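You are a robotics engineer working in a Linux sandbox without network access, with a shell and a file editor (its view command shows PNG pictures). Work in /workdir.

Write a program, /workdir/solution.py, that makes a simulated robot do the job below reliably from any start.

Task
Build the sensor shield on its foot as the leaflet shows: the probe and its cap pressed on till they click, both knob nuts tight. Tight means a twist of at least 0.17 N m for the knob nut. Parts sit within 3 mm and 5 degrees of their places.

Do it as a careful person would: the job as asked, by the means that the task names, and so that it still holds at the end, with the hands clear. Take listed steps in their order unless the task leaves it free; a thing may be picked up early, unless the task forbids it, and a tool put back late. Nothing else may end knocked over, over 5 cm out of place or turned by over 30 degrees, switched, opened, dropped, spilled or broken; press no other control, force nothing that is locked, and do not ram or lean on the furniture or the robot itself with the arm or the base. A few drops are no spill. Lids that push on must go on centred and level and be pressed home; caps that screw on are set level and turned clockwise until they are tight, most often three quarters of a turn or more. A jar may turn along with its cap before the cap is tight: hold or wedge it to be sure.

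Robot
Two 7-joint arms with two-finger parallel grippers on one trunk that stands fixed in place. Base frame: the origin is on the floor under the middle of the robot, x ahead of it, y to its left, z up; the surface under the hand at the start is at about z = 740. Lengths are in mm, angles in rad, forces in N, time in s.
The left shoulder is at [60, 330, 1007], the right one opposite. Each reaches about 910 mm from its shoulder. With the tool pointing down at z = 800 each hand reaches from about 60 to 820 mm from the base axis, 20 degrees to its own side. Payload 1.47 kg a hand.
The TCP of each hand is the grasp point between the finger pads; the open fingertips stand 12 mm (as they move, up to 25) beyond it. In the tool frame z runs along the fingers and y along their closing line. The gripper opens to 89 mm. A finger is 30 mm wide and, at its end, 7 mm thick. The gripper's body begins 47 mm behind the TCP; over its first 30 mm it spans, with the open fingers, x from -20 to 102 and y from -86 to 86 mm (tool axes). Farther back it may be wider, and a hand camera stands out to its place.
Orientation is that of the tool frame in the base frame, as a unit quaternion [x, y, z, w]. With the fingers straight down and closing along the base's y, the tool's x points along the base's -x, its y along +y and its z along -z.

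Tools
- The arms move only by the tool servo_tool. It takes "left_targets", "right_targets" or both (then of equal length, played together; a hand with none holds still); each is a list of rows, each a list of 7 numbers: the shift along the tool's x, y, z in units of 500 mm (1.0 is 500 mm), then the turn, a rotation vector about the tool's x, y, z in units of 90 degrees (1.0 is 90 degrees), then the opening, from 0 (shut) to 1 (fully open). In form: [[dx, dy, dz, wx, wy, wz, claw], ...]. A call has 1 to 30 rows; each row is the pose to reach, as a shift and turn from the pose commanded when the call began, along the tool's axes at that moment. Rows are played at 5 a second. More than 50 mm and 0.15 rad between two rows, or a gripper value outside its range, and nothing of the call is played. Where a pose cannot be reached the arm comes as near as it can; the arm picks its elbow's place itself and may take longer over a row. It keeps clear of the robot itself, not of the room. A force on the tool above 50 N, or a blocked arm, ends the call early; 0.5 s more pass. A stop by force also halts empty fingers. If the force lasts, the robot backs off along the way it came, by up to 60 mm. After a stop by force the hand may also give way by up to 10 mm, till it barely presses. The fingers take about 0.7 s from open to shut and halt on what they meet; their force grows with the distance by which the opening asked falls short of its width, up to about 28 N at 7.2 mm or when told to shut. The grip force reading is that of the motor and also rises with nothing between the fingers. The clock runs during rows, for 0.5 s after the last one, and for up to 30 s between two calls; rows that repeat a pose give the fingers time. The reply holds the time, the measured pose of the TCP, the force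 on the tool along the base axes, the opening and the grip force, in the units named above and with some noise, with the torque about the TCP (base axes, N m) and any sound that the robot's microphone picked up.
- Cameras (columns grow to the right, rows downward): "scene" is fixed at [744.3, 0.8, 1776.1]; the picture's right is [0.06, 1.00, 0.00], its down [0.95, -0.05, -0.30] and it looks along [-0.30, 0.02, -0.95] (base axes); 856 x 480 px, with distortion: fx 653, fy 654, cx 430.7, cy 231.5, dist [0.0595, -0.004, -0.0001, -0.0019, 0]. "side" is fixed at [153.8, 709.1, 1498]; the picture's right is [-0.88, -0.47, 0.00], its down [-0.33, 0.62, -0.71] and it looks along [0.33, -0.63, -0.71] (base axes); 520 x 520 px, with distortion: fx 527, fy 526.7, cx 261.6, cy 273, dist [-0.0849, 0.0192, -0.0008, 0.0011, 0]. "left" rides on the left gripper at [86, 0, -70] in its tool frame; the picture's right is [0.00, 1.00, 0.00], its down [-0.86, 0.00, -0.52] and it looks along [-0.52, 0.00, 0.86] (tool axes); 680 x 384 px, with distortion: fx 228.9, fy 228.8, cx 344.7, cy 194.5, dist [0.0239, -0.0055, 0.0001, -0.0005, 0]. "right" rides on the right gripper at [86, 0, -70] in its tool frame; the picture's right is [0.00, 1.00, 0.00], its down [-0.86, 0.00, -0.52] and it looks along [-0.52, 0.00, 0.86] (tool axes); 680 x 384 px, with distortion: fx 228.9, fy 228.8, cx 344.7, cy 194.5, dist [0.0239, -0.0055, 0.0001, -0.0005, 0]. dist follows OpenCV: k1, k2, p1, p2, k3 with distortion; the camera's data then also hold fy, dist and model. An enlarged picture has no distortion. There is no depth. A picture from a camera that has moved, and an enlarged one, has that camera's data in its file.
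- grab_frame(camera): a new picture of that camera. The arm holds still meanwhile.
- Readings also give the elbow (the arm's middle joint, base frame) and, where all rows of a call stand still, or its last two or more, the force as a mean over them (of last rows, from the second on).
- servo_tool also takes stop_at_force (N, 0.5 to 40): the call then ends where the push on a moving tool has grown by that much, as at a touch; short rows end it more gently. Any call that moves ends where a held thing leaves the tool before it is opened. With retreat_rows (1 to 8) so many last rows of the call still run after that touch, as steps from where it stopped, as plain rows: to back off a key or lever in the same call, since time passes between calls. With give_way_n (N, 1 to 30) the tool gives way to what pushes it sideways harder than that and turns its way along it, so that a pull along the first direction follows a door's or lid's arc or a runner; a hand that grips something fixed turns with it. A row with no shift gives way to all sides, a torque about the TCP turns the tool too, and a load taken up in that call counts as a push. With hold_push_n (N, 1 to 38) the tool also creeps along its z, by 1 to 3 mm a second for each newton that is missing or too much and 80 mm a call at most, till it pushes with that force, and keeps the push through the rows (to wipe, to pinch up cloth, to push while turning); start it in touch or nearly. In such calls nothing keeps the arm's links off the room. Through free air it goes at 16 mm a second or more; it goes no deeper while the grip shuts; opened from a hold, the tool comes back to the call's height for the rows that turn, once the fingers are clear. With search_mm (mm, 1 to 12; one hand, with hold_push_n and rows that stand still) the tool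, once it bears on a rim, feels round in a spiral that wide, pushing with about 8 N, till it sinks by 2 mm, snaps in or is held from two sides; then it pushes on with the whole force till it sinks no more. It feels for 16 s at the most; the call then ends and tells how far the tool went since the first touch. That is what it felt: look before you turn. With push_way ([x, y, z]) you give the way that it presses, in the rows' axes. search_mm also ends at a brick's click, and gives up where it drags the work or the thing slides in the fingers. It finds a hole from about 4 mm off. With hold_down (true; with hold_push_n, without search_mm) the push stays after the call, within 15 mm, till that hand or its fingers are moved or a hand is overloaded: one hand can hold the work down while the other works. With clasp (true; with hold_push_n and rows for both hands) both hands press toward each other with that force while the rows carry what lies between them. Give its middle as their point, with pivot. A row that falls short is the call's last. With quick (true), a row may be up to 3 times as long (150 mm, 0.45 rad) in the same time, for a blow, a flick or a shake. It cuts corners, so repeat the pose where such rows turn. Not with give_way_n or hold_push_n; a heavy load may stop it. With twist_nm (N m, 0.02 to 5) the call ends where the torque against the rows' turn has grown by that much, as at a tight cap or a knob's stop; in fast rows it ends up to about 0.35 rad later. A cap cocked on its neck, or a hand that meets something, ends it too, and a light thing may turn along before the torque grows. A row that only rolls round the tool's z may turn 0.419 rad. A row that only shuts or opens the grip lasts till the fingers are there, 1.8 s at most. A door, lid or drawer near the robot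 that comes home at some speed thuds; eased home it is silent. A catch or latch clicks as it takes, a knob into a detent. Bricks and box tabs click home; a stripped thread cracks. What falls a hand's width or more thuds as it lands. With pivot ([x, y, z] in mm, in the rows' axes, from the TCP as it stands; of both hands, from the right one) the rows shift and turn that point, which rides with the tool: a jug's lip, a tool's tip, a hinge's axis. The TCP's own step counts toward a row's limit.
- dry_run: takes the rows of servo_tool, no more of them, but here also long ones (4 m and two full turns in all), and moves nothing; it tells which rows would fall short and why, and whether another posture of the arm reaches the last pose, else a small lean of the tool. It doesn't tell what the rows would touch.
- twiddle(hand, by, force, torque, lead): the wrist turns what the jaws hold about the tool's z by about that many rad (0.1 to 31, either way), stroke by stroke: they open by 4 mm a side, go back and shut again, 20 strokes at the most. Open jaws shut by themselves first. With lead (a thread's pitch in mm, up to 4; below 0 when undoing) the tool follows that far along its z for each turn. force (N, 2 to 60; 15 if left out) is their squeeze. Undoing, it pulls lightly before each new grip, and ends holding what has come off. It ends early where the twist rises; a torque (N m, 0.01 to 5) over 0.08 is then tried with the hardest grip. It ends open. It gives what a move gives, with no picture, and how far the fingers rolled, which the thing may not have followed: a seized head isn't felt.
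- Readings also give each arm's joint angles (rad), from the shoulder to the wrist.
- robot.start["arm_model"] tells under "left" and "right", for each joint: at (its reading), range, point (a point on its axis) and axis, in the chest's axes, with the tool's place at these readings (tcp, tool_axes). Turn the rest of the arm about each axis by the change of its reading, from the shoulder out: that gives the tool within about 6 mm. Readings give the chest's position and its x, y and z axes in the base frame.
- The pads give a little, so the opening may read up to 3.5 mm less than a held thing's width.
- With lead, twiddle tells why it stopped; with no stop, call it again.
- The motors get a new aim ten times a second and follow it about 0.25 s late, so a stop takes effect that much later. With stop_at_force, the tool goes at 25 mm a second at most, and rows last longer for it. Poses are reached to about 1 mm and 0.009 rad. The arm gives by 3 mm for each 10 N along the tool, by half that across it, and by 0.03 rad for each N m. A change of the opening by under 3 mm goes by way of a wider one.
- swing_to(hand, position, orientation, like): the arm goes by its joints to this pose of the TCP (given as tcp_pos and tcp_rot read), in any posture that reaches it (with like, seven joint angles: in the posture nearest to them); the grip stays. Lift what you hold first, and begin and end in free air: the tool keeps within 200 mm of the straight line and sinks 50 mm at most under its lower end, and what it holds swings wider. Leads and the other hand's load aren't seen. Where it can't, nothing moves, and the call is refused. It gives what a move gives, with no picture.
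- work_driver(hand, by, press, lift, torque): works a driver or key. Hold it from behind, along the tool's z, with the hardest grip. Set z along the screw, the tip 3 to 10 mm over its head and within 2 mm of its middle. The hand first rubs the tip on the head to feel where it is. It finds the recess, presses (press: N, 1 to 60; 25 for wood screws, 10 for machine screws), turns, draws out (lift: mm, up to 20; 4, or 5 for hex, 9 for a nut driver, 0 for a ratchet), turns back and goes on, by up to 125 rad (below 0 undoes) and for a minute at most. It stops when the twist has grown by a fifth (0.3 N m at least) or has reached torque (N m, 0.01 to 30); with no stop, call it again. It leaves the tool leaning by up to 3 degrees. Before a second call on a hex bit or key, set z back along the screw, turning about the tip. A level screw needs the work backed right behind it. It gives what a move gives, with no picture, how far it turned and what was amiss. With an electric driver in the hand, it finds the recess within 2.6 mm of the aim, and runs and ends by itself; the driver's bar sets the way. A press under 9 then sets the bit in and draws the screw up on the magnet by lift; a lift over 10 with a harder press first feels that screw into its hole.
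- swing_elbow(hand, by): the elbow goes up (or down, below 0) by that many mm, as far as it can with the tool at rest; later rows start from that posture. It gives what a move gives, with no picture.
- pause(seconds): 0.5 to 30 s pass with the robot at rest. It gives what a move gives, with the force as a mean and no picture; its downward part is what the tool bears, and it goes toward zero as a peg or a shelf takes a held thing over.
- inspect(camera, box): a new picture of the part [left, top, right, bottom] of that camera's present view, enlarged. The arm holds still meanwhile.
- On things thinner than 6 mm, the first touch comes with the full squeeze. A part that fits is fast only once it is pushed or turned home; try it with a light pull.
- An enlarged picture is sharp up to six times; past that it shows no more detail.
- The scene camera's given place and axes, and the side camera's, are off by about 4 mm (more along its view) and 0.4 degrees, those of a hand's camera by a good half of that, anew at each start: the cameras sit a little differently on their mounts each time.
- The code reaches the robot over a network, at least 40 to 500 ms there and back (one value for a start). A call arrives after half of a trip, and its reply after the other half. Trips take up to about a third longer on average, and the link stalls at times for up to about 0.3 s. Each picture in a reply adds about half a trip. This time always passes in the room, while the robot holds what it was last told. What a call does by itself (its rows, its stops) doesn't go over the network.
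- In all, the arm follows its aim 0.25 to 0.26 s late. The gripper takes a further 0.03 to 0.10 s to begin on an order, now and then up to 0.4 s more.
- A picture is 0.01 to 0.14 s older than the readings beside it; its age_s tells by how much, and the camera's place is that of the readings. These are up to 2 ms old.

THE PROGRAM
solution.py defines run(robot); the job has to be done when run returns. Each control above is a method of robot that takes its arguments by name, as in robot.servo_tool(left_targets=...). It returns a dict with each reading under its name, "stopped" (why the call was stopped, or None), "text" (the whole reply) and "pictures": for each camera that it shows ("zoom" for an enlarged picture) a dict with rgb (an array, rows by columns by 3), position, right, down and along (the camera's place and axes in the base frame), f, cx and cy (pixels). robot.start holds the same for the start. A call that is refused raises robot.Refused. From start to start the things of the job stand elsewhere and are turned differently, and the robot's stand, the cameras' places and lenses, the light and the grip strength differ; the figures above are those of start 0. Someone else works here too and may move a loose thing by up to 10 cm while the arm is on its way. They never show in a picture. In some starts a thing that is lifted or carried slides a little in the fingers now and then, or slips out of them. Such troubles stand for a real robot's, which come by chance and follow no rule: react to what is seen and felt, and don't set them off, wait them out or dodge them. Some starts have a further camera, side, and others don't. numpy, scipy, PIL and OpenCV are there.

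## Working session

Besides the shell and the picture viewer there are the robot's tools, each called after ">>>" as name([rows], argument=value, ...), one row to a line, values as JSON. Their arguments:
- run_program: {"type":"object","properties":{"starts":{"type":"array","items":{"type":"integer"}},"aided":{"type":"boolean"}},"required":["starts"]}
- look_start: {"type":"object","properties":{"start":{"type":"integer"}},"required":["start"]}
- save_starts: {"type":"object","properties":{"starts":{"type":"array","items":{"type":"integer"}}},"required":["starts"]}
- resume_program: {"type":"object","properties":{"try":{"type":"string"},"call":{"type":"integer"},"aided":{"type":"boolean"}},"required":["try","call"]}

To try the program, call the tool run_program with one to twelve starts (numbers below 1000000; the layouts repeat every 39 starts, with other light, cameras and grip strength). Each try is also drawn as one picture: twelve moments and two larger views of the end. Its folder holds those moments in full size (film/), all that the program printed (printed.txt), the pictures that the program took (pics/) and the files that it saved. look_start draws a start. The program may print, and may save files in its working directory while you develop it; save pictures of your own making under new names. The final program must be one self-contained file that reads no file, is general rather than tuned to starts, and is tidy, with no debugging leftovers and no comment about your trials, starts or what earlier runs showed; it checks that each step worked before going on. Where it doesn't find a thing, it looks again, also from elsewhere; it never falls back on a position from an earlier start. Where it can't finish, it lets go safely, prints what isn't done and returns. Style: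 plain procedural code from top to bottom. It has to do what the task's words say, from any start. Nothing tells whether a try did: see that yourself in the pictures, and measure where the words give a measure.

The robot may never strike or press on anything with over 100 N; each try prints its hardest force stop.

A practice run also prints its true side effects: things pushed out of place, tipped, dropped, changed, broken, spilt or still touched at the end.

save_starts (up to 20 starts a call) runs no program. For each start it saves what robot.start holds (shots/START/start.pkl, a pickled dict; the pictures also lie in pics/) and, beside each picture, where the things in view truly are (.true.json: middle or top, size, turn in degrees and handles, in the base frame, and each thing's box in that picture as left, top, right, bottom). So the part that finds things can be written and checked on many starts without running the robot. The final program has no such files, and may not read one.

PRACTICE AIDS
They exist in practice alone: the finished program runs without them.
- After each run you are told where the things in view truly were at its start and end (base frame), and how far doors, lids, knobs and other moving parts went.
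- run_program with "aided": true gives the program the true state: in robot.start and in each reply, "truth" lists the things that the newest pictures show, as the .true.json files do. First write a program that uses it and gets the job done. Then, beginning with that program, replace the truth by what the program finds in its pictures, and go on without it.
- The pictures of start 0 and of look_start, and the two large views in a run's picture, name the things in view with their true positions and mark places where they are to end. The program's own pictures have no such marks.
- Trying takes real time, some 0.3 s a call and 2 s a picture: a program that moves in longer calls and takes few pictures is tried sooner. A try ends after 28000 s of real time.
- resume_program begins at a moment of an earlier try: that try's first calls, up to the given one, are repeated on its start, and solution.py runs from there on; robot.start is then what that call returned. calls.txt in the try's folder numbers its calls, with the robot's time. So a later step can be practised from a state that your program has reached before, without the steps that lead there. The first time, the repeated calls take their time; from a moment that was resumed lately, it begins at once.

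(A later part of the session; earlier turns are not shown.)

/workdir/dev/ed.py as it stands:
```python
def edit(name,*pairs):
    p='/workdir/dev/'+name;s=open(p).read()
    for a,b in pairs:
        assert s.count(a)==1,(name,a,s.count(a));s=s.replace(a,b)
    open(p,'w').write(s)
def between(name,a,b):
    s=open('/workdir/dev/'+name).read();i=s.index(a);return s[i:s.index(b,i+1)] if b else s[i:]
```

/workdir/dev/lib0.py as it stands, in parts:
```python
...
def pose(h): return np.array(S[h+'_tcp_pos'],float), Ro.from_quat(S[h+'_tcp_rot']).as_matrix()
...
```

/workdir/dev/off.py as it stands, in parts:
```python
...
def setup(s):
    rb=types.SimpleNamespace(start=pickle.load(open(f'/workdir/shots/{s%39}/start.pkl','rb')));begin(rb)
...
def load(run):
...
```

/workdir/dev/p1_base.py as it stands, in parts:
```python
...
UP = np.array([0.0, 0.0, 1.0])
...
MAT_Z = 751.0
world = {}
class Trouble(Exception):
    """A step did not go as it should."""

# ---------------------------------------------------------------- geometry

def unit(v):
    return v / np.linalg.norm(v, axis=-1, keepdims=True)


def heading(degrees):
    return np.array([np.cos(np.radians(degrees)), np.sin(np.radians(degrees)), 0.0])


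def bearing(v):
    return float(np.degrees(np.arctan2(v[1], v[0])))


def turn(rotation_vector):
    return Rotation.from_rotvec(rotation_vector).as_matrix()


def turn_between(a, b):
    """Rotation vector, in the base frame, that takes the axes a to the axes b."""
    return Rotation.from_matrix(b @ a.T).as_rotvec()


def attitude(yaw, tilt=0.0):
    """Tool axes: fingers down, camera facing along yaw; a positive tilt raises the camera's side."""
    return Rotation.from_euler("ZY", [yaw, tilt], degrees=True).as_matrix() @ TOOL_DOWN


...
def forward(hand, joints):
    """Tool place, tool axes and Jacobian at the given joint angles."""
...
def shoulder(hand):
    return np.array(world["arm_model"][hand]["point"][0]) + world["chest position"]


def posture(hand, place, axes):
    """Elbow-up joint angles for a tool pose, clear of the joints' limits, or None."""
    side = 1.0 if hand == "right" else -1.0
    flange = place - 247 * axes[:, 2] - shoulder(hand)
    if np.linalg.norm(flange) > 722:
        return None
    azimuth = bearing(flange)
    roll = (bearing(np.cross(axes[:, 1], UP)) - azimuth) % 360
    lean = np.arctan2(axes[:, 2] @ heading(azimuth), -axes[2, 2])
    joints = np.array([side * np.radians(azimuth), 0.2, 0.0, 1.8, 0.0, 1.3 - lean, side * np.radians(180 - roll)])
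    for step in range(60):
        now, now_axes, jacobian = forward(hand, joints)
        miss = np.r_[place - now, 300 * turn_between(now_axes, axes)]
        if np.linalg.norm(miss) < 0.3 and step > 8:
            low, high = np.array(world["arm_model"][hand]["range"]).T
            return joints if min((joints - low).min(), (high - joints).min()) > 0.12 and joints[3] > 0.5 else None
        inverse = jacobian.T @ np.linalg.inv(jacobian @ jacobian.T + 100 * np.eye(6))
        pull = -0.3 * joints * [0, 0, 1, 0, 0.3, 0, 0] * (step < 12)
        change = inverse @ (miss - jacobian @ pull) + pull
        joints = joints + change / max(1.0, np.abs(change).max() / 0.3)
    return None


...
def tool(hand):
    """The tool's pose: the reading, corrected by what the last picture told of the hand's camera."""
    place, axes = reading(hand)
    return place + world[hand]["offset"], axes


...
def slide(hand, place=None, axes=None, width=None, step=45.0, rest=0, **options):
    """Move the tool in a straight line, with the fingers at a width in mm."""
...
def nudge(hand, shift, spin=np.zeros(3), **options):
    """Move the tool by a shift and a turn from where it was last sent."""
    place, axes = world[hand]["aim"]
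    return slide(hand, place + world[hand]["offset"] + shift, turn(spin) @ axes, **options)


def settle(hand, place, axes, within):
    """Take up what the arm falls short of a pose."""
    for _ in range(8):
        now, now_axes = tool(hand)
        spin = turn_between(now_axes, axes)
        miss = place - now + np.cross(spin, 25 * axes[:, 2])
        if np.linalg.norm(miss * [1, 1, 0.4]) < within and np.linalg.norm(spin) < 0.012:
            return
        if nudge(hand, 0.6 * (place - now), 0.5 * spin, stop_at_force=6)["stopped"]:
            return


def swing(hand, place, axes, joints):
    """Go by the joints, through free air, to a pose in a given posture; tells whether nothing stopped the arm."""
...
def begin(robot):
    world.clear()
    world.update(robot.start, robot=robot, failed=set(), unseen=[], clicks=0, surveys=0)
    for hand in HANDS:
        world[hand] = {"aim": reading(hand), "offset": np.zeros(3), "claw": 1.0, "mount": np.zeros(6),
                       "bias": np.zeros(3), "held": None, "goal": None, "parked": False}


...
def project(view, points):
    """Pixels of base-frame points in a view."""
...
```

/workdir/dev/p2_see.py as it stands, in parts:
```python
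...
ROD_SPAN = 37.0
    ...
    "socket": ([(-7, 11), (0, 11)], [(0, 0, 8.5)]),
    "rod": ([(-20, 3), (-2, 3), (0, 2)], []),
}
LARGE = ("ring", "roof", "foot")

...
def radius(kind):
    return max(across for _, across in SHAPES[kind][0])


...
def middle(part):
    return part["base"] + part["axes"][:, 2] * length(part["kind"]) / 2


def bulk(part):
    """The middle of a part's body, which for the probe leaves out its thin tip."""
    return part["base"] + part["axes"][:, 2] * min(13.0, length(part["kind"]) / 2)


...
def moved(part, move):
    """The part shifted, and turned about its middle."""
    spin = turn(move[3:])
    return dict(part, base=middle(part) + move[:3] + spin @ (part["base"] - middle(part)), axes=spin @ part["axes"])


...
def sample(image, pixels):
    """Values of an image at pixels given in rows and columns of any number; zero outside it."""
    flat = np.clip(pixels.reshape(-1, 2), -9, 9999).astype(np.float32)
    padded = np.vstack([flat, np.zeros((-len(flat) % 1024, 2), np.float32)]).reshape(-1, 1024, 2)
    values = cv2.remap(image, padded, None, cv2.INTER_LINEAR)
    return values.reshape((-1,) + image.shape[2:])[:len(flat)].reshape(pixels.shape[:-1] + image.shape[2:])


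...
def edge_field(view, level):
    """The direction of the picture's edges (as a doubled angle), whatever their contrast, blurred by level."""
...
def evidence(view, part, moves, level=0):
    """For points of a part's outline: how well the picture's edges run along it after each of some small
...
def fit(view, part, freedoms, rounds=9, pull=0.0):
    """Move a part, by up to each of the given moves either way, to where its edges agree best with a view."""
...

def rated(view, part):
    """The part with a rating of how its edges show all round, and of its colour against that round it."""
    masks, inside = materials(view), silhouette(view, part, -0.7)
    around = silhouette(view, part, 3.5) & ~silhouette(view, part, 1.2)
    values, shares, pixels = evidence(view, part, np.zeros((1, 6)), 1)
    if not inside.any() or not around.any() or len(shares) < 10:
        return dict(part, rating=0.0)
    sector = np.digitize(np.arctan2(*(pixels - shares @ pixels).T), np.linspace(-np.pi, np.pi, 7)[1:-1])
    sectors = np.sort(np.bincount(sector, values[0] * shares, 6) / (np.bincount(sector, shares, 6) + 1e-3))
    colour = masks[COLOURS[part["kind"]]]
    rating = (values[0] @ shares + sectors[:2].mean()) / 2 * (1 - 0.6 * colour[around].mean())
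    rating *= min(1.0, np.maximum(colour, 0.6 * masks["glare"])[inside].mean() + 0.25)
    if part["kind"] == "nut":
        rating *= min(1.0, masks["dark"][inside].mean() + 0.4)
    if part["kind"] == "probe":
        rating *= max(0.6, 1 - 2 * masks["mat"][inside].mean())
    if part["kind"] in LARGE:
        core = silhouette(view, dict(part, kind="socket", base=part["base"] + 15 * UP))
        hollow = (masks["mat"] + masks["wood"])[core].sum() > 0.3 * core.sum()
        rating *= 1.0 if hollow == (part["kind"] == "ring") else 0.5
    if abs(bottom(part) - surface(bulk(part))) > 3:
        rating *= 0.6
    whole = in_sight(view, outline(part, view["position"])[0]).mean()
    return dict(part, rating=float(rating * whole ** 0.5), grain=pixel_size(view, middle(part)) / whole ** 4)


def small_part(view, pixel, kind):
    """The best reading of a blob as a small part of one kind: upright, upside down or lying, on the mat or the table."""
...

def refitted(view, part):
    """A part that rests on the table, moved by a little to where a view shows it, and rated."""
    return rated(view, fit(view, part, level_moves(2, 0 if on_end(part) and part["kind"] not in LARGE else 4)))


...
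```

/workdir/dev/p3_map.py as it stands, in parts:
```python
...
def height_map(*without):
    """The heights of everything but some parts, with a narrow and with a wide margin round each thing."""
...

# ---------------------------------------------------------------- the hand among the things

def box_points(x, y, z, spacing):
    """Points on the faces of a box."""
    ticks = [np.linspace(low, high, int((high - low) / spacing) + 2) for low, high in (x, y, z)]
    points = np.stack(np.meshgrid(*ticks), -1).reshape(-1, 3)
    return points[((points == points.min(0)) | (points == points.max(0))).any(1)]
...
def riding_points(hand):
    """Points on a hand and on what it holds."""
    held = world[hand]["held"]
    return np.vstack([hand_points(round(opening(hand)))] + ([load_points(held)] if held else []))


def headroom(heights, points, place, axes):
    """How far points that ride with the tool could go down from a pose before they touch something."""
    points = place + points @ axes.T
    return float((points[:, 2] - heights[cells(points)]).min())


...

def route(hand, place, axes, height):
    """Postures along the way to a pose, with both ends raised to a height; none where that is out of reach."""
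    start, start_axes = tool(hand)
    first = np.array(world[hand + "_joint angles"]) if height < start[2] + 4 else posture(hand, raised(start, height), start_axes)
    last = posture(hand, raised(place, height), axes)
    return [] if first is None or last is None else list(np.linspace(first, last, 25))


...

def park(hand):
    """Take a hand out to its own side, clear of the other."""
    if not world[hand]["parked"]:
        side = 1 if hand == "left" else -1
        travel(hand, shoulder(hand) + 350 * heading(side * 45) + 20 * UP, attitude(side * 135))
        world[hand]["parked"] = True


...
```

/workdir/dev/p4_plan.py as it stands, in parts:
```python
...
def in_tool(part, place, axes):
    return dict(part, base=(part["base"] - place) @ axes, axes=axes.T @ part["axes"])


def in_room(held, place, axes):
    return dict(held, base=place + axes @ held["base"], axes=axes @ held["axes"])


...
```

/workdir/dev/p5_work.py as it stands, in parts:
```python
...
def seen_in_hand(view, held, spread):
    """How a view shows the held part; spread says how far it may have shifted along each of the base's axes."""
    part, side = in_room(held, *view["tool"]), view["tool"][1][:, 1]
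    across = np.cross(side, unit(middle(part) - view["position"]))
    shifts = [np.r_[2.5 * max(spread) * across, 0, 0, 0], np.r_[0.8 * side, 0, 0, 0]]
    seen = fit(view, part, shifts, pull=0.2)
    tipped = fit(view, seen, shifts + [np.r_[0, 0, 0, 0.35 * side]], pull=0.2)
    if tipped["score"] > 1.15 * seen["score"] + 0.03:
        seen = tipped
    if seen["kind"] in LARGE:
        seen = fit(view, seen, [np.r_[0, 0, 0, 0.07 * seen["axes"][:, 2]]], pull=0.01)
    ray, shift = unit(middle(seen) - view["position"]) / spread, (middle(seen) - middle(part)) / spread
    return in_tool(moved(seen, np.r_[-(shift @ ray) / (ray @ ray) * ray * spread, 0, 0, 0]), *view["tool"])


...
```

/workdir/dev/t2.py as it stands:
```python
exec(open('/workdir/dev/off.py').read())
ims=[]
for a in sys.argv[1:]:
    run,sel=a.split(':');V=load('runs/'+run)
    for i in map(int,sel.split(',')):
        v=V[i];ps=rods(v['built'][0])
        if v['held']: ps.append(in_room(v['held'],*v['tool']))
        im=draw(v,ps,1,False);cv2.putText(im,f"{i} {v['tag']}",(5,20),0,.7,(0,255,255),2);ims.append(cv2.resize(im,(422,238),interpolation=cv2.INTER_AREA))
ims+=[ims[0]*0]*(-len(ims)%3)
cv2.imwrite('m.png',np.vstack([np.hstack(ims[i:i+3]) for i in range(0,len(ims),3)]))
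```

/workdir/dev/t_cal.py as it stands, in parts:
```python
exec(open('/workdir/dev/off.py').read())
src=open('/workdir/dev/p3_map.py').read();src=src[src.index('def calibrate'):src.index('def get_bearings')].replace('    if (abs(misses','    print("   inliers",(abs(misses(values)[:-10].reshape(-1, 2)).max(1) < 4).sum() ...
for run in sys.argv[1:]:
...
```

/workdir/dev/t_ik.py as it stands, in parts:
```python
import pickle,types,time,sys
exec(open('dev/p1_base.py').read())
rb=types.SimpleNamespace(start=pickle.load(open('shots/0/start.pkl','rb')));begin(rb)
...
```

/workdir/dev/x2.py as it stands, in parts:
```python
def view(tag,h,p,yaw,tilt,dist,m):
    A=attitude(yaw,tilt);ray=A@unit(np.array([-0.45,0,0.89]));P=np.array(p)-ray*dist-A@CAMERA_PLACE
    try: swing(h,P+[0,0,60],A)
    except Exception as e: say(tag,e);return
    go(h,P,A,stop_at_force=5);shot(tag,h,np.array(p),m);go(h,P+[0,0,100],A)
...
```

View /workdir/m.png

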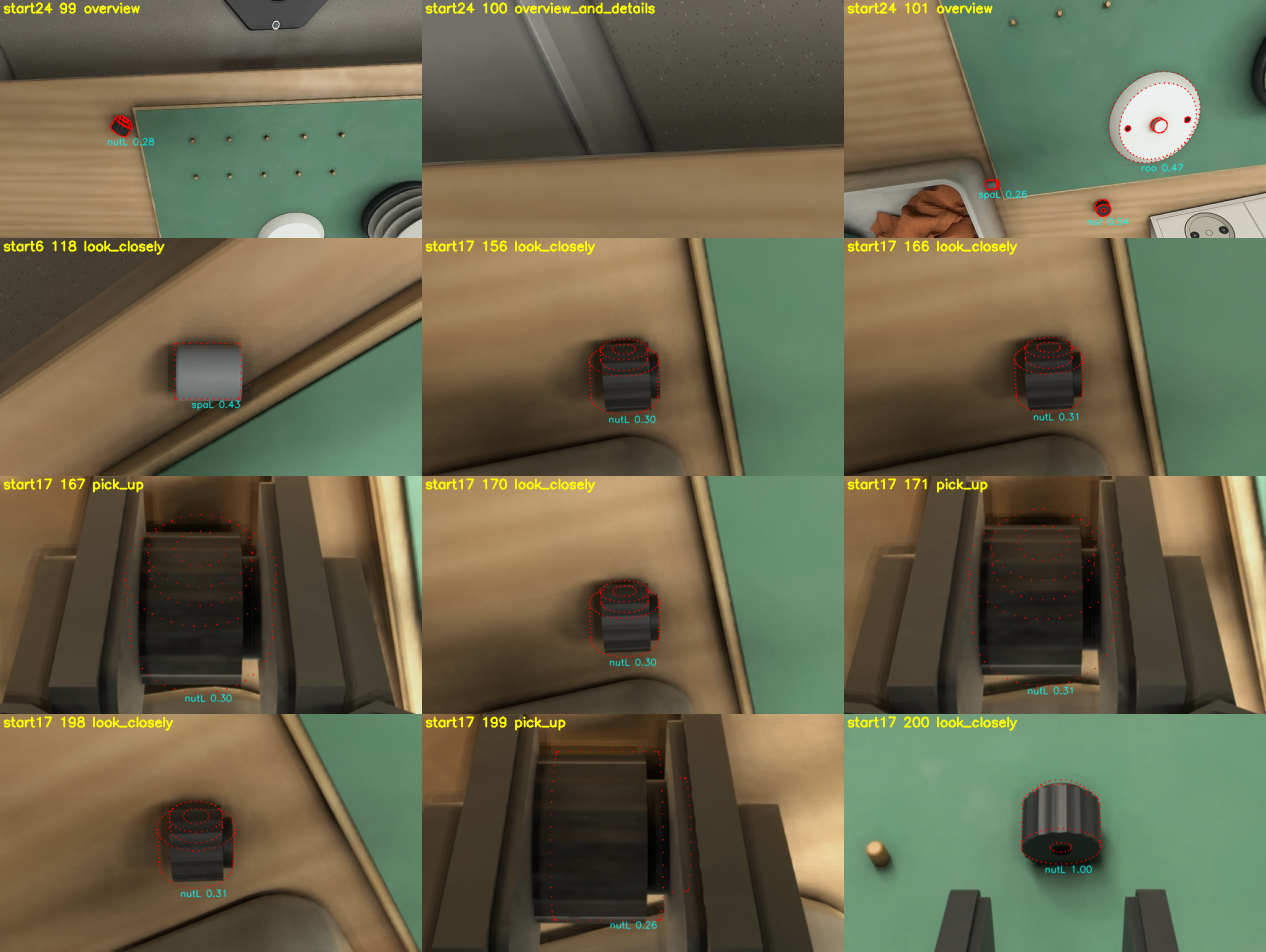

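```bash
cd /workdir; cat > dev/t11.py <<'E'
exec(open('/workdir/dev/off.py').read())
setup(0)
def solve(hand,place,axes,joints,pullsteps=12):
    for step in range(60):
        now, now_axes, jacobian = forward(hand, joints)
        miss = np.r_[place - now, 300 * turn_between(now_axes, axes)]
        if np.linalg.norm(miss) < 0.3 and step > 8:
            low, high = np.array(world["arm_model"][hand]["range"]).T
            return joints if min((joints - low).min(), (high - joints).min()) > 0.12 and joints[3] > 0.5 else None
        inverse = jacobian.T @ np.linalg.inv(jacobian @ jacobian.T + 100 * np.eye(6))
        pull = -0.3 * joints * [0, 0, 1, 0, 0.3, 0, 0] * (step < pullsteps)
        change = inverse @ (miss - jacobian @ pull) + pull
        joints = joints + change / max(1.0, np.abs(change).max() / 0.3)
def links(hand,joints):
    model = world["arm_model"][hand]
    axes, shift = np.eye(3), np.array(world["chest position"])
    points = []
    steps = turn(np.array(model["axis"]) * (joints - model["at"])[:, None])
    for point, axis, step in zip(np.array(model["point"]), model["axis"], steps):
        points.append(axes @ point + shift)
        shift = shift + axes @ (point - step @ point);axes = axes @ step
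    return np.array(points)
hand='right';side=1
for P in ([500,0,850],[630,170,850]):
 for tilt in (90,60,-45):
  print(P,tilt)
  for yaw in range(0,360,30):
    place=np.array(P,float);axes=attitude(yaw,tilt)
    flange = place - 247 * axes[:, 2] - shoulder(hand)
    azimuth = bearing(flange)
    roll = (bearing(np.cross(axes[:, 1], UP)) - azimuth) % 360
    lean = np.arctan2(axes[:, 2] @ heading(azimuth), -axes[2, 2])
    out=[]
    for j5 in (0,1.3,-1.3):
        j=solve(hand,place,axes,np.array([side * np.radians(azimuth), 0.2, 0.0, 1.8, j5, max(1.3 - lean,.8) if j5 else 1.3-lean, side * np.radians(180 - roll)]))
        out.append('-' if j is None else f'{j[2:].round(1)} w{links(hand,j)[5][2]:.0f}')
    print(' ',yaw,f'{np.linalg.norm(flange):.0f}',' | '.join(out))
E
python dev/t11.py
```

```text
[500, 0, 850] 90
  0 778 - | - | -
  30 811 - | - | -
  60 799 - | - | -
  90 742 - | - | -
  120 649 [-0.1  1.2 -1.1  1.9  2.4] w906 | [-0.1  1.2 -1.1  1.9  2.4] w907 | [-0.1  1.2 -1.1  1.9  2.4] w906
  150 531 [-0.1  1.9 -1.5  1.5  2.6] w917 | [-0.1  1.9 -1.5  1.6  2.6] w917 | [-0.1  1.9 -1.5  1.5  2.6] w917
  180 413 [-0.2  2.   1.2 -1.4  0. ] w774 | - | [-0.1  2.3 -2.1  1.4  2.9] w924
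  210 344 - | - | -
  240 372 [ 0.2  2.2 -0.8 -1.5 -0.1] w775 | - | [ 0.2  2.2 -0.8 -1.5 -0.2] w775
  270 475 - | [ 0.1  2.1  1.7  1.4 -2.8] w921 | [ 0.3  2.1  1.7  1.3 -2.8] w921
  300 596 [ 0.1  1.6  1.2  1.7 -2.5] w911 | [ 0.1  1.6  1.2  1.7 -2.5] w912 | [ 0.1  1.6  1.3  1.7 -2.5] w912
  330 704 - | - | -
[500, 0, 850] 60
  0 733 - | - | -
  30 764 - | - | -
  60 752 - | - | -
  90 700 [-0.1  0.6 -0.6  2.1  2.4] w1021 | [-0.2  0.6 -0.5  2.1  2.4] w1020 | [-0.1  0.6 -0.6  2.1  2.4] w1021
  120 614 [-0.1  1.5 -0.8  1.5  2.4] w1020 | [-0.3  1.5 -0.7  1.5  2.3] w1018 | [-0.1  1.5 -0.8  1.5  2.4] w1020
  150 507 [-0.2  2.  -1.2  1.1  2.4] w1021 | [-0.3  2.  -1.2  1.   2.4] w1020 | [-0.1  2.  -1.2  1.1  2.4] w1021
  180 401 [-0.2  2.3 -1.9  0.7  2.5] w1027 | [-0.3  2.3 -1.9  0.7  2.5] w1028 | [-0.1  2.3 -1.9  0.7  2.5] w1027
  210 340 [-0.2  2.5  0.2 -0.9  0.1] w908 | - | [ 0.2  2.3 -2.8  0.5  2.9] w1037
  240 365 [ 0.2  2.3  2.3  0.6 -2.7] w1033 | [ 0.   2.3  2.3  0.6 -2.7] w1032 | [ 1.4  2.5  0.4 -0.6 -1.5] w971
  270 456 [ 0.2  2.2  1.5  0.9 -2.4] w1023 | [ 0.1  2.2  1.5  0.9 -2.4] w1023 | [ 0.3  2.2  1.5  0.9 -2.4] w1023
  300 567 [ 0.2  1.8  1.   1.3 -2.3] w1020 | [ 0.1  1.8  1.   1.3 -2.4] w1020 | [ 0.3  1.8  0.9  1.2 -2.3] w1018
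  330 665 [ 0.1  1.1  0.7  1.8 -2.4] w1021 | [ 0.1  1.1  0.7  1.8 -2.4] w1022 | [ 0.2  1.1  0.6  1.8 -2.3] w1019
[500, 0, 850] -45
  0 424 [-0.2  2.2 -1.5  0.4 -1. ] w1052 | [-0.3  2.2 -1.5  0.4 -1. ] w1052 | [-0.1  2.2 -1.5  0.5 -1. ] w1052
  30 378 [-0.5  2.5 -0.  -0.4 -2.9] w972 | - | [ 0.2  2.2 -2.4  0.1 -0.8] w1064
  60 396 [0.2 2.2 1.9 0.2 0.9] w1056 | [0.1 2.2 1.9 0.3 1. ] w1055 | [ 1.3  2.4  0.9 -0.3  1.6] w1023
  90 467 [0.2 2.1 1.2 0.7 1. ] w1052 | [0.1 2.1 1.2 0.7 1. ] w1052 | [0.3 2.1 1.2 0.7 1.1] w1051
  120 557 [0.1 1.8 0.8 1.1 0.9] w1056 | [0.1 1.8 0.8 1.1 0.9] w1057 | [0.3 1.8 0.8 1.1 1. ] w1055
  150 639 [0.1 1.4 0.5 1.5 0.8] w1063 | [0.  1.4 0.6 1.6 0.7] w1064 | [0.2 1.4 0.5 1.5 0.8] w1062
  180 698 [0.1 0.7 0.3 2.  0.5] w1071 | [0.  0.7 0.4 2.  0.5] w1071 | [0.1 0.7 0.3 2.  0.6] w1070
  210 724 - | - | -
  240 714 - | - | -
  270 670 [-0.1  1.1 -0.4  1.7 -0.7] w1067 | [-0.2  1.1 -0.4  1.7 -0.7] w1066 | [-0.   1.1 -0.5  1.7 -0.7] w1067
  300 597 [-0.1  1.6 -0.7  1.3 -0.9] w1059 | [-0.2  1.6 -0.6  1.3 -0.9] w1058 | [-0.1  1.6 -0.7  1.3 -0.9] w1060
  330 508 [-0.2  2.  -1.   0.9 -1. ] w1054 | [-0.3  2.  -1.   0.8 -1. ] w1052 | [-0.1  2.  -1.   0.9 -1. ] w1054
[630, 170, 850] 90
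  0 971 - | - | -
  30 1014 - | - | -
  60 1008 - | - | -
  90 953 - | - | -
  120 857 - | - | -
  150 735 - | - | -
  180 616 - | [-1.3  1.4 -0.9  0.4  2.4] w907 | [-0.2  1.4 -1.9  1.1  2.6] w914
  210 542 [-0.1  1.4  0.4 -1.1 -0.1] w774 | - | -
  240 553 [ 0.1  1.3 -0.6 -1.1  0.2] w776 | [ 0.1  1.6  2.6  1.  -2.9] w924 | [-0.   1.3 -0.6 -1.1  0.3] w777
  270 643 [ 1.6  1.4 -0.3  0.5 -1.7] w859 | [ 0.2  1.3  1.7  1.1 -2.4] w908 | [ 0.8  1.3  1.3  0.8 -2.4] w907
  300 767 - | - | -
  330 884 - | - | -
[630, 170, 850] 60
  0 930 - | - | -
  30 970 - | - | -
  60 964 - | - | -
  90 914 - | - | -
  120 828 - | - | -
  150 719 [-0.3  0.6 -0.8  1.3  1.8] w988 | [-0.4  0.6 -0.7  1.3  1.8] w987 | [-0.2  0.6 -0.9  1.3  1.8] w989
  180 615 [-0.5  1.4 -1.1  0.5  2. ] w998 | [-0.9  1.5 -0.6  0.3  1.7] w983 | [-0.2  1.4 -1.4  0.6  2. ] w1002
  210 551 [-0.5  1.7  0.2 -0.4  0.3] w911 | [-0.1  1.6  0.6 -0.5 -0.3] w912 | [ 0.1  1.4 -2.3  0.2  2.3] w1019
  240 561 [ 0.8  1.7 -0.1 -0.3 -0.8] w926 | [ 0.1  1.5  2.   0.3 -2.3] w1016 | [ 0.6  1.6 -0.5 -0.3 -0.2] w910
  270 639 [ 0.4  1.3  1.1  0.7 -1.9] w996 | [ 0.2  1.3  1.2  0.8 -2. ] w999 | [ 0.6  1.3  0.9  0.6 -1.9] w992
  300 747 - | - | -
  330 852 - | - | -
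[630, 170, 850] -45
  0 638 [-0.3  1.4 -0.7  0.5 -1.7] w1019 | [-0.5  1.4 -0.5  0.4 -1.8] w1011 | [-0.2  1.3 -0.9  0.6 -1.6] w1023
  30 588 [-0.3  1.6 -0.2 -0.  -2.6] w978 | - | [-0.2  1.5 -0.8  0.  -2.2] w994
  60 596 [0.4 1.6 0.4 0.1 2.3] w990 | [0.2 1.5 0.9 0.2 1.9] w1006 | [ 0.5  1.6 -0.   0.   2.6] w978
  90 657 [0.3 1.3 0.7 0.7 1.6] w1023 | [0.1 1.2 0.9 0.7 1.5] w1026 | [0.5 1.3 0.5 0.6 1.7] w1018
  120 744 - | - | -
  150 831 - | - | -
  180 897 - | - | -
  210 930 - | - | -
  240 926 - | - | -
  270 883 - | - | -
  300 811 - | - | -
  330 722 [-0.2  0.6 -0.6  1.3 -1.5] w1028 | [-0.3  0.6 -0.5  1.2 -1.5] w1027 | [-0.1  0.6 -0.7  1.3 -1.5] w1029
```

```bash
cd /workdir; awk '/checkpoint 13/{f=1} /checkpoint 14/{f=0} f' runs/018_start16/o.txt | grep -v settle | cut -c1-200 | head -40; python dev/t2.py 018_start16:95,96,97,98,99,100,101,102,103
```

```text
do_step t612 c427 v92 checkpoint 13 built 14 real 859

look_closely t616 c431 v93 ring [384.  483.8 763. ] 0.47 -> ring [383.8 484.3 763. ] 0.50 n6
line_up t616 c431 v93 left ring [383.8 484.3 763. ] 0.50 way [90.  0.  0. 10.] -> thread yaw 90 tilt 0 cost 2.6
seen_in_hand t622 c435 v94  d [-0.6 -0.2 -0. ] rot [-0.  -0.   0.4] score 0.54 offset [-0.96 -0.61  0.52]
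pick_up t623 c436 v94 w 50.1 held [-0.4 -0.2 38.3]
shift_foot t626 c439 v95  [-0.03 -0.16] 0.05 -> [479.3  169.38] 90.1
seen_in_hand t629 c441 v96  d [0.  0.  0.7] rot [ 0.   0.  -0.1] score 0.39 offset [-0.91 -0.38  1.07]
   > lower<peck<thread_on [635.6, 447] [479.3 168.7 895.1] F [-1.4, -0.5, 0.3] T [-0.01, 0.01, -0.01] w 49.8 row 8: FORCE {}
shift_foot t639 c451 v97  [0.12 0.25] -0.01 -> [479.42 169.63] 90.1
seen_in_hand t641 c453 v98  d [0.  0.1 0.2] rot [ 0.   0.  -2.5] score 0.29 offset [-0.92 -0.6   0.65]
   > lower<peck<thread_on [644.2, 455] [480.1 169.1 894.8] F [-0.5, -0.4, 0.0] T [-0.01, -0.01, 0.02] w 49.1 row 9: FORCE {}
shift_foot t647 c459 v99  [0.06 0.03] -0.10 -> [479.49 169.66] 90.0
seen_in_hand t649 c461 v100  d [-0.   0.2 -0. ] rot [ 0.   0.  -1.1] score 0.27 offset [-1.29 -0.54  0.77]
   > lower<peck<thread_on [656.9, 468] [480.2 170.3 895.2] F [-0.2, 0.5, -0.2] T [-0.02, -0.01, -0.03] w 49.1 row 9: FORCE {}
shift_foot t660 c472 v101  [-0.03 -0.03] 0.05 -> [479.46 169.62] 90.0
seen_in_hand t662 c474 v102  d [-0.   0.1 -0.2] rot [ 0.   0.  -4.9] score 0.28 offset [-0.67 -0.91  1.1 ]
   > lower<peck<thread_on [667.8, 479] [479.7 167.8 895.4] F [0.2, 0.8, 1.1] T [-0.04, 0.01, -0.02] w 49.1 row 7: FORCE {}
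shift_foot t672 c484 v103  [ 0.12 -0.43] 0.00 -> [479.58 169.19] 90.0
seen_in_hand t675 c488 v104  d [-0.   0.  -0.1] rot [-0.   0.   1.3] score 0.30 offset [-0.77 -0.43  0.98]
   > lower<peck<thread_on [685.1, 498] [479.2 168.6 895. ] F [0.2, 0.7, 0.3] T [0.01, 0.02, 0.02] w 49.1 row 8: FORCE {}
shift_foot t690 c503 v105  [-0.09  0.25] 0.05 -> [479.49 169.44] 90.0
seen_in_hand t694 c507 v106  d [-0.  0. -0.] rot [ 0.  -0.  -0.2] score 0.31 offset [-1.06 -0.53  0.68]
   > lower<peck<thread_on [702.1, 515] [481.5 169.3 894.5] F [-0.1, 0.7, 0.9] T [0.02, 0.0, -0.02] w 49.1 row 8: FORCE {}
shift_foot t706 c520 v107  [ 0.22 -0.19] -0.05 -> [479.7  169.26] 90.0
seen_in_hand t709 c524 v108  d [ 0.  -0.   0.1] rot [ 0.  -0.  -2.2] score 0.33 offset [-1.19 -0.5   0.83]
   > lower<peck<thread_on [719.7, 534] [480.  171.  892.7] F [-1.3, 0.0, 0.1] T [0.0, 0.03, 0.04] w 49.1 row 9: FORCE {}
shift_foot t724 c539 v109  [0.06 0.03] -0.00 -> [479.76 169.29] 90.0
seen_in_hand t727 c543 v110  d [ 0.  -0.4  0.5] rot [-0.   0.   0.6] score 0.38 offset [-1.11 -0.53  0.72]
   > lower<peck<thread_on [731.5, 546] [479.8 167.1 894.9] F [-0.9, -0.4, 1.6] T [-0.02, 0.05, -0.04] w 49.1 row 8: FORCE {}
shift_foot t735 c551 v111  [-0.12  0.15] 0.00 -> [479.64 169.44] 90.0
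 TROUBLE in peck [738.8, 554] the ring does not go over the rod
 TROUBLE in thread_on [738.8, 554] the ring does not go over the rod
   > lower<set_down<put [747.3, 559] [ 490.7 -140.1  789.4] F [0.0, 0.2, -0.1] T [-0.01, -0.01, 0.02] w 49.1 row 12: FORCE {}
set_down t747 c559 v111 off [ 0.9 -0.2 -0.9] F [0.0, 0.2, -0.1] w 49.1
look_closely t758 c566 v113 ring [ 490. -140.  763.] 1.00 -> ring [ 490.9 -140.5  763. ] 0.47 n5
line_up t758 c566 v113 left ring [ 490.9 -140.5  763. ] 0.47 way [ 1.  0.  0. 10.] -> thread yaw 90 tilt 0 cost 2.6
seen_in_hand t764 c570 v114  d [-0.7 -0.1 -0. ] rot [0.  0.  0.6] score 0.54 offset [-0.57 -0.94  0.81]
pick_up t765 c571 v114 w 50.0 held [ 0.1 -0.1 38.4]
shift_foot t769 c574 v115  [ 0.09 -0.09] -0.05 -> [479.73 169.35] 89.9
```

View /workdir/m.png

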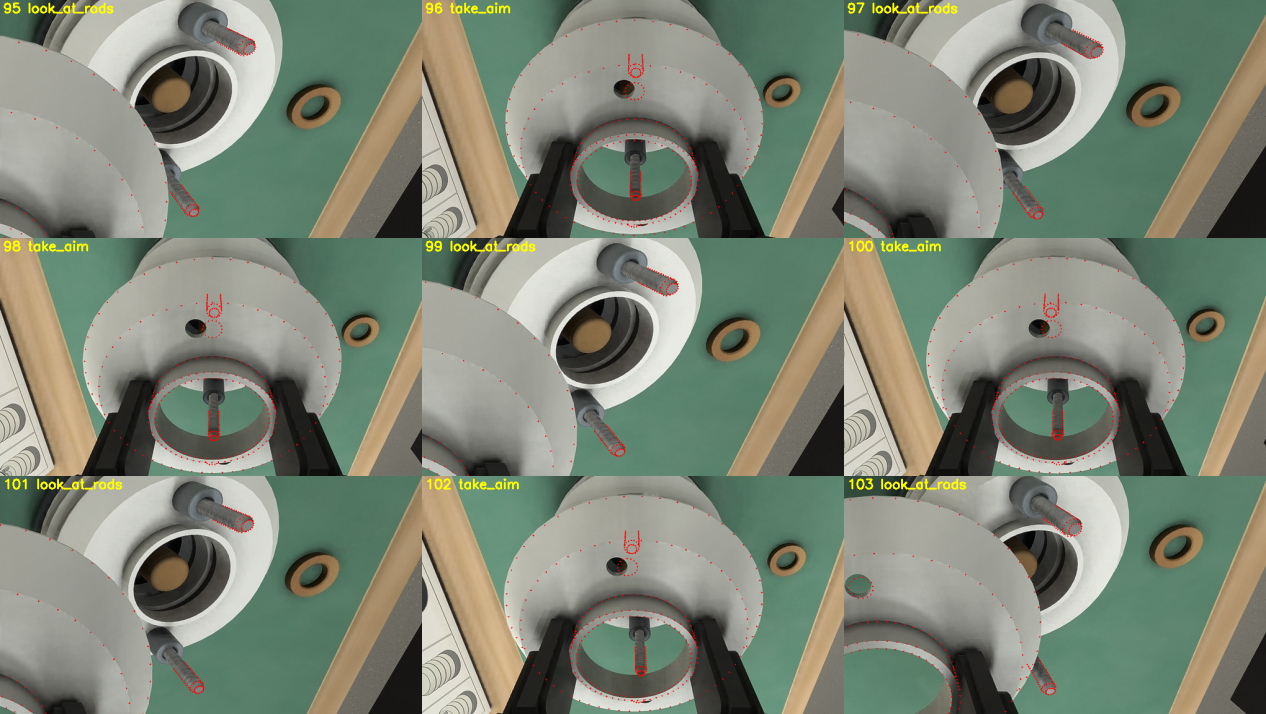

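```bash
cd /workdir; grep -n -B6 -A3 "did not get" runs/018_start2/o.txt | cut -c1-330 | head -30; grep -h "fall short\|fell short\|could not\|cannot\|reach" runs/018_*/o.txt runs/018_*/calls.txt | cut -c1-250 | sort | uniq -c | sort -rn | head; sed -n 1,8p runs/018_start2/calls.txt | cut -c1-300; grep -h "^   > " runs/018_*/o.txt | grep -o "{.*}" | sed 's/[0-9.-]\+/N/g' | sort | uniq -c | sort -rn | head -20
```

```text
146-seen_in_hand t461 c314 v66  d [-0.1 -0.1 -0. ] rot [-0. -0.  0.] score 0.67 offset [ 0.87 -1.15  1.25]
147-pick_up t462 c315 v66 w 13.7 held [-13.8  -0.1  28.8]
148-follow_rods t468 c319 v67 FAILED
149-follow_rods t469 c321 v68 FAILED
150-follow_rods t475 c323 v69 FAILED
151-   > swing<cross_over<travel [479.3, 324] [586.5  86.  993. ] F [0.2, -1.0, -0.1] T [0.03, -0.01, -0.01] w 0.1 stopped: the held thing left the tool {'heard': 'thud'}
152: TROUBLE in find_tower [479.3, 324] the left hand did not get to [ 581.   20. 1000.]
153-look_closely t494 c332 v72 spacer [615.2 117.6 759. ] 0.40 -> spacer [614.9 117.6 759. ] 0.58 n11
154-line_up t494 c332 v72 left spacer [614.9 117.6 759. ] 0.58 way [15  0  0 10] -> thread yaw -15 tilt 0 cost 1.9
155-settle 0.7 [4. 1. 3.] [-0.2,0.3,-0.1]
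1 2.8 s swing_to
2 5.1 s swing_to
3 5.2 s inspect
4 7.0 s swing_to
5 7.0 s inspect
6 10.1 s swing_to
7 12.4 s swing_to
8 12.5 s inspect
    196 {}
     32 {'hardest press of base, trunk or arm so far': 'N N'}
     14 {'fingers rolled': N, 'strokes': N}
     12 {'heard': 'snap'}
     11 {'hardest press of base, trunk or arm so far': 'N N', 'fingers rolled': N, 'strokes': N}
     10 {'went': [N, N, N], 'heard': 'snap'}
      7 {'the right forearm leant on something, up to N N': '', 'hardest press of base, trunk or arm so far': 'N N'}
      2 {'heard': 'thud'}
      1 {'went': [N, N, N]}
      1 {'went': [N, N, N], 'heard': 'snap, pop'}
      1 {'heard': 'snap, pop'}
```

```bash
cd /workdir; mkdir -p dev/bak018; cp dev/p[1-5]_*.py dev/dbg.py dev/bak018/; python - <<'E'
exec(open('/workdir/dev/ed.py').read())
# ---- kinematics
edit('p1_base.py',(between('p1_base.py','def posture(','# ------------------------------------------------'),'''def joint_angles(hand):
    return np.array(world[hand + "_joint angles"])


def reach_from(hand, joints, place, axes, margin=0.04, relax=0):
    """Joint angles for a tool pose, found from nearby ones; None if it is out of reach or a joint nears its limit."""
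    low, high = np.array(world["arm_model"][hand]["range"]).T
    for step in range(50):
        now, now_axes, jacobian = forward(hand, joints)
        miss = np.r_[place - now, 300 * turn_between(now_axes, axes)]
        if np.linalg.norm(miss) < 0.3 and step >= relax:
            return joints if min((joints - low).min(), (high - joints).min(), joints[3] - 0.36) > margin else None
        inverse = jacobian.T @ np.linalg.inv(jacobian @ jacobian.T + 100 * np.eye(6))
        pull = -0.3 * joints * [0, 0, 1, 0, 0.3, 0, 0] * (step < relax)
        change = inverse @ (miss - jacobian @ pull) + pull
        joints = joints + change / max(1.0, np.abs(change).max() / 0.3)
    return None


def posture(hand, place, axes):
    """Joint angles for a tool pose with the elbow and the wrist up, well clear of the joints' limits, or None."""
    side = 1.0 if hand == "right" else -1.0
    flange = place - 247 * axes[:, 2] - shoulder(hand)
    if np.linalg.norm(flange) > 722:
        return None
    azimuth = bearing(flange)
    roll = (bearing(np.cross(axes[:, 1], UP)) - azimuth) % 360
    lean = np.arctan2(axes[:, 2] @ heading(azimuth), -axes[2, 2])
    for twist in (0.0,) if axes[2, 2] < -0.9 else (0.0, 1.3, -1.3):
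        guess = np.array([side * np.radians(azimuth), 0.2, 0.0, 1.8, twist, max(1.3 - lean, 0.8), side * np.radians(180 - roll)])
        joints = reach_from(hand, guess, place, axes, 0.14, 10)
        if joints is not None and joints[5] > 0.25 and abs(joints[2]) < 1.0:
            return joints
    return None


def within_reach(hand, place, axes):
    """Whether the arm can go straight to a nearby pose from its present posture."""
    return reach_from(hand, joint_angles(hand), place, axes) is not None


'''),
('''    """Take up what the arm falls short of a pose."""
    for _ in range(8):
        now, now_axes = tool(hand)
        spin = turn_between(now_axes, axes)
        miss = place - now + np.cross(spin, 25 * axes[:, 2])
        if np.linalg.norm(miss * [1, 1, 0.4]) < within and np.linalg.norm(spin) < 0.012:
            return
        if nudge(hand, 0.6 * (place - now), 0.5 * spin, stop_at_force=6)["stopped"]:
            return
''','''    """Take up what the arm falls short of a pose."""
    for _ in range(8):
        now, now_axes = tool(hand)
        spin = turn_between(now_axes, axes)
        miss = place - now + np.cross(spin, 25 * axes[:, 2])
        if np.linalg.norm(miss * [1, 1, 0.4]) < within and np.linalg.norm(spin) < 0.012:
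            return
        if nudge(hand, 0.6 * (place - now), 0.5 * spin, stop_at_force=6)["stopped"]:
            return
    if np.linalg.norm(tool(hand)[0] - place) > 3:
        raise Trouble(f"the {hand} hand falls short of {place.round()}")
'''),
('failed=set()','failed=[]'))
# ---- travel
edit('p3_map.py',(between('p3_map.py','def route(','def park('),'''def ascent(hand, joints):
    """The arm's postures as the tool rises in steps from where some joint angles have it, as far as it reaches."""
    (place, axes, _), postures = forward(hand, joints), []
    while joints is not None and place[2] + RISE * len(postures) < 1180:
        postures.append(joints)
        joints = reach_from(hand, joints, place + RISE * len(postures) * UP, axes)
    return postures


def route(hand, goal, may_rise):
    """A clear way to a posture: how far the tool first rises, the postures that it swings through, and how far it then sinks."""
    heights, points = height_map()[1], riding_points(hand)
    wide = np.maximum(cv2.dilate(heights, np.ones((25, 25), np.uint8)), MAT_Z + 20)
    ends = [ascent(hand, joint_angles(hand))[:None if may_rise else 1], ascent(hand, goal)]
    lows = np.array([forward(hand, end[0])[0][2] for end in ends])
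    shares = np.linspace(0, 1, 25)
    best, least = None, np.inf
    for arch, height in itertools.product((0.0, 0.25, 0.5), np.arange(lows.min(), 1180, RISE)):
        first, last = np.clip(np.round((height - lows) / RISE), 0, [len(end) - 1 for end in ends]).astype(int)
        way = np.linspace(ends[0][first], ends[1][last], len(shares))
        way[:, 1] -= arch * np.sin(np.pi * shares)
        poses = [forward(hand, joints)[:2] for joints in way]
        lack = sum(max(0.0, 22 - headroom(wide, points, *pose)) for pose in poses)
        if lack < least - 8 - 40 * arch and all(headroom(heights, points, *pose) > 2 for pose in poses[1:]):
            best, least = (first * RISE, way, last * RISE), lack
        if least <= 8:
            break
    if best is None:
        raise Trouble(f"the {hand} hand finds no clear way")
    return best


def cross_over(hand, way, place, axes):
    """Swing through some postures to a pose, in stages that keep close to them; tells whether nothing stopped the arm."""
    last = len(way) - 1
    stride = int(last / np.ceil(abs(np.diff(way, axis=0)).sum(0)[:6].max() / 0.9 + 1e-3))
    stride = min(stride, 6) if abs(way[last // 2] - (way[0] + way[last]) / 2).max() > 0.1 else stride
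    here = 0
    while here < last:
        there = last if here + 1.5 * stride > last else here + stride
        try:
            if not swing(hand, *((place, axes) if there == last else forward(hand, way[there])[:2]), way[there]):
                return False
            here = there
        except Trouble:
            if stride < 3:
                raise
            stride //= 2
    return True


def travel(hand, place, axes):
    """Bring the tool to a pose over everything on the table: up as far as needed, across, and down."""
    goal = posture(hand, place, axes)
    if goal is None:
        raise Trouble(f"the {hand} hand does not reach {place.round()}")
    world[hand]["parked"] = False
    for may_rise in (True, True, False):
        rise, way, fall = route(hand, goal, may_rise)
        if not rise:
            break
        if nudge(hand, rise * UP)["stopped"]:
            raise Trouble(f"the {hand} hand was stopped on its way up")
    if (not cross_over(hand, way, place + fall * UP, axes) or fall and slide(hand, place, axes)["stopped"]
            or np.linalg.norm(tool(hand)[0] - place) > 8):
        raise Trouble(f"the {hand} hand did not get to {place.round()}")


'''),
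('''# ---------------------------------------------------------------- the hand among the things

''','''# ---------------------------------------------------------------- the hand among the things

RISE = 20.0


'''))
# ---- seeing
edit('p2_see.py',('''    "rod": ([(-20, 3), (-2, 3), (0, 2)], []),
''','''    "rod": ([(-20, 3), (-2, 3), (0, 2)], []),
    "hole": ([(0, 3.45)], []),
'''),
('''def refitted(''','''def turned_to_holes(view, part):
    """A held ring or the roof turned about its axis, by a little, to where the rims of its holes show."""
    angles = np.radians(np.arange(-24, 24.1, 0.2))
    shifts = ROD_SPAN * np.column_stack([np.cos(angles) - 1, np.sin(angles), 0 * angles]) @ part["axes"].T
    scores = -0.03 * np.minimum(abs(angles) / 0.03, 1.0)
    for side in (1, -1):
        hole = dict(part, kind="hole", base=part["base"] + part["axes"] @ [side * ROD_SPAN, 0, 14.4])
        values, shares, _ = evidence(view, hole, np.hstack([side * shifts, 0 * shifts]), 3)
        scores = scores + values @ shares
    return moved(part, np.r_[0, 0, 0, part["axes"][:, 2] * angles[np.argmax(scores)]])


def refitted('''),
('''def rated(view, part):''','''def fluting(view, nut):
    """How well the picture's edges on a nut's side run along its axis, as its flutes do: from -1 to 1."""
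    normals = np.array([heading(angle) for angle in range(0, 360, 5)]) @ nut["axes"].T
    facing = normals[normals @ unit(view["position"] - middle(nut)) > 0.35]
    if len(facing) == 0:
        return 0.0
    points = np.vstack([nut["base"] + radius("nut") * facing + height * nut["axes"][:, 2] for height in (7, 10, 13, 16)])
    x, y = unit(project(view, points + 0.1 * nut["axes"][:, 2]) - project(view, points)).T
    field = sample(edge_field(view, 2), project(view, points))
    return float(np.mean(field[:, 0] * (y * y - x * x) - field[:, 1] * 2 * x * y))


def rated(view, part):'''),
('''        rating *= min(1.0, masks["dark"][inside].mean() + 0.4)
''','''        rating *= min(1.0, masks["dark"][inside].mean() + 0.4) * np.clip(1 + 2 * fluting(view, part), 0.5, 1.1)
'''))
edit('p5_work.py',('''        seen = fit(view, seen, [np.r_[0, 0, 0, 0.07 * seen["axes"][:, 2]]], pull=0.01)
''','''        seen = turned_to_holes(view, seen)
'''))
E
cat > dev/t12.py <<'E'
exec(open('/workdir/dev/off.py').read())
V=load('runs/018_start16')
for i in (94,96,98,100,102,104,106,108,110,114,116):
    v=V[i]
    h=v['held'] or V[i+2]['held']
    p=in_room(h,*v['tool']);q=turned_to_holes(v,p);print(i,v['tag'],np.degrees(turn_between(p['axes'],q['axes'])), 'abs',bearing(in_tool(q,*v['tool'])['axes'][:,0]))
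for run in ('018_start1','018_start10','018_start17','018_start18','018_start37'):
    V=load('runs/'+run);out=[]
    for v in V:
        if v['tag']=='take_aim' and v['held']['kind'] in LARGE:
            p=in_room(v['held'],*v['tool']);q=turned_to_holes(v,p);out.append(np.degrees(turn_between(p['axes'],q['axes']))[2])
    print(run,np.array(out))
V=load('runs/018_start17')
for i in (156,160,163,166,170,174,179,182,183,187,191,195,198,200,202):
    v=V[i];k=[p for p in v['known'] if p['kind']=='nut'][0];p=small_part(v,project(v,bulk(k)),'nut');print(i,middle(p),p['axes'][:,2],bearing(p['axes'][:,2]),round(p['rating'],2),round(fluting(v,p),2),round(fluting(v,k),2))
E
python dev/t12.py
```

```text
94 pick_up [0.  0.  0.2] abs -179.9499679138847
96 take_aim [ 0.  -0.   5.6] abs 174.651698092745
98 take_aim [ 0.01 -0.    9.2 ] abs 170.9252249588372
100 take_aim [ 0.01 -0.    6.8 ] abs 170.8171689542612
102 take_aim [0.  0.  5.6] abs 170.88643011881388
104 take_aim [0.  0.  0.8] abs 170.79424342493255
106 take_aim [-0.   0.   2.4] abs 170.4456161827106
108 take_aim [0.01 0.   2.2 ] abs 170.4026324296429
110 take_aim [ 0.  -0.  -0.2] abs 170.56404424438904
114 pick_up [0.  0.  0.2] abs -179.6172160302742
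116 take_aim [0.  0.  0.4] abs -179.8141176917463
018_start1 [-0.2 -0.4  0.6  0.2 -0.2]
018_start10 [-0.2  0.6  0.4 -0.  -0. ]
018_start17 [-0.  -0.  -0.2 -0.  -0. ]
018_start18 [-0.  -0.2 -0.   0.2 -0.  -0.  -0. ]
018_start37 [ 0.6  1.   0.2 -0.  -0.6]
156 [ 511.82 -309.43  751.35] [0.18 0.98 0.  ] 79.44 0.27 0.32 -0.17
160 [ 509.46 -308.13  751.35] [ 0.98 -0.22  0.  ] -12.775999999999991 0.24 -0.07 -0.19
163 [ 511.57 -309.36  751.35] [0.18 0.98 0.  ] 79.55199999999999 0.28 0.31 -0.15
166 [ 512.07 -309.68  751.35] [0.19 0.98 0.  ] 79.216 0.26 0.32 -0.18
170 [ 510.57 -311.49  751.35] [0.23 0.97 0.  ] 76.5 0.29 0.31 -0.15
174 [ 510.41 -312.91  751.35] [-0.95  0.31  0.  ] 161.82000000000002 0.22 -0.06 -0.11
179 [ 508.8  -315.24  751.35] [-0.93  0.38  0.  ] 157.864 0.24 -0.06 -0.13
182 [ 505.76 -313.46  751.35] [ 0.94 -0.34  0.  ] -19.66399999999999 0.19 -0.16 -0.14
183 [ 508.02 -314.88  751.35] [-0.93  0.38  0.  ] 157.676 0.18 -0.08 -0.11
187 [ 508.39 -314.9   751.35] [-0.36 -0.93  0.  ] -111.04000000000003 0.27 0.27 -0.12
191 [ 505.86 -318.28  751.35] [-0.88  0.48  0.  ] 151.20000000000002 0.26 -0.07 -0.11
195 [ 503.79 -318.61  749.  ] [0. 0. 1.] 0.0 0.19 -0.12 -0.19
198 [ 506.18 -317.44  751.35] [-0.45 -0.89  0.  ] -116.97600000000004 0.27 0.29 -0.12
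200 [ 449.66 -176.    762.35] [-0.5  -0.87  0.  ] -119.77600000000004 0.37 0.34 0.33
202 [ 449.7  -174.08  760.  ] [0. 0. 1.] 0.0 0.51 0.12 0.12
```

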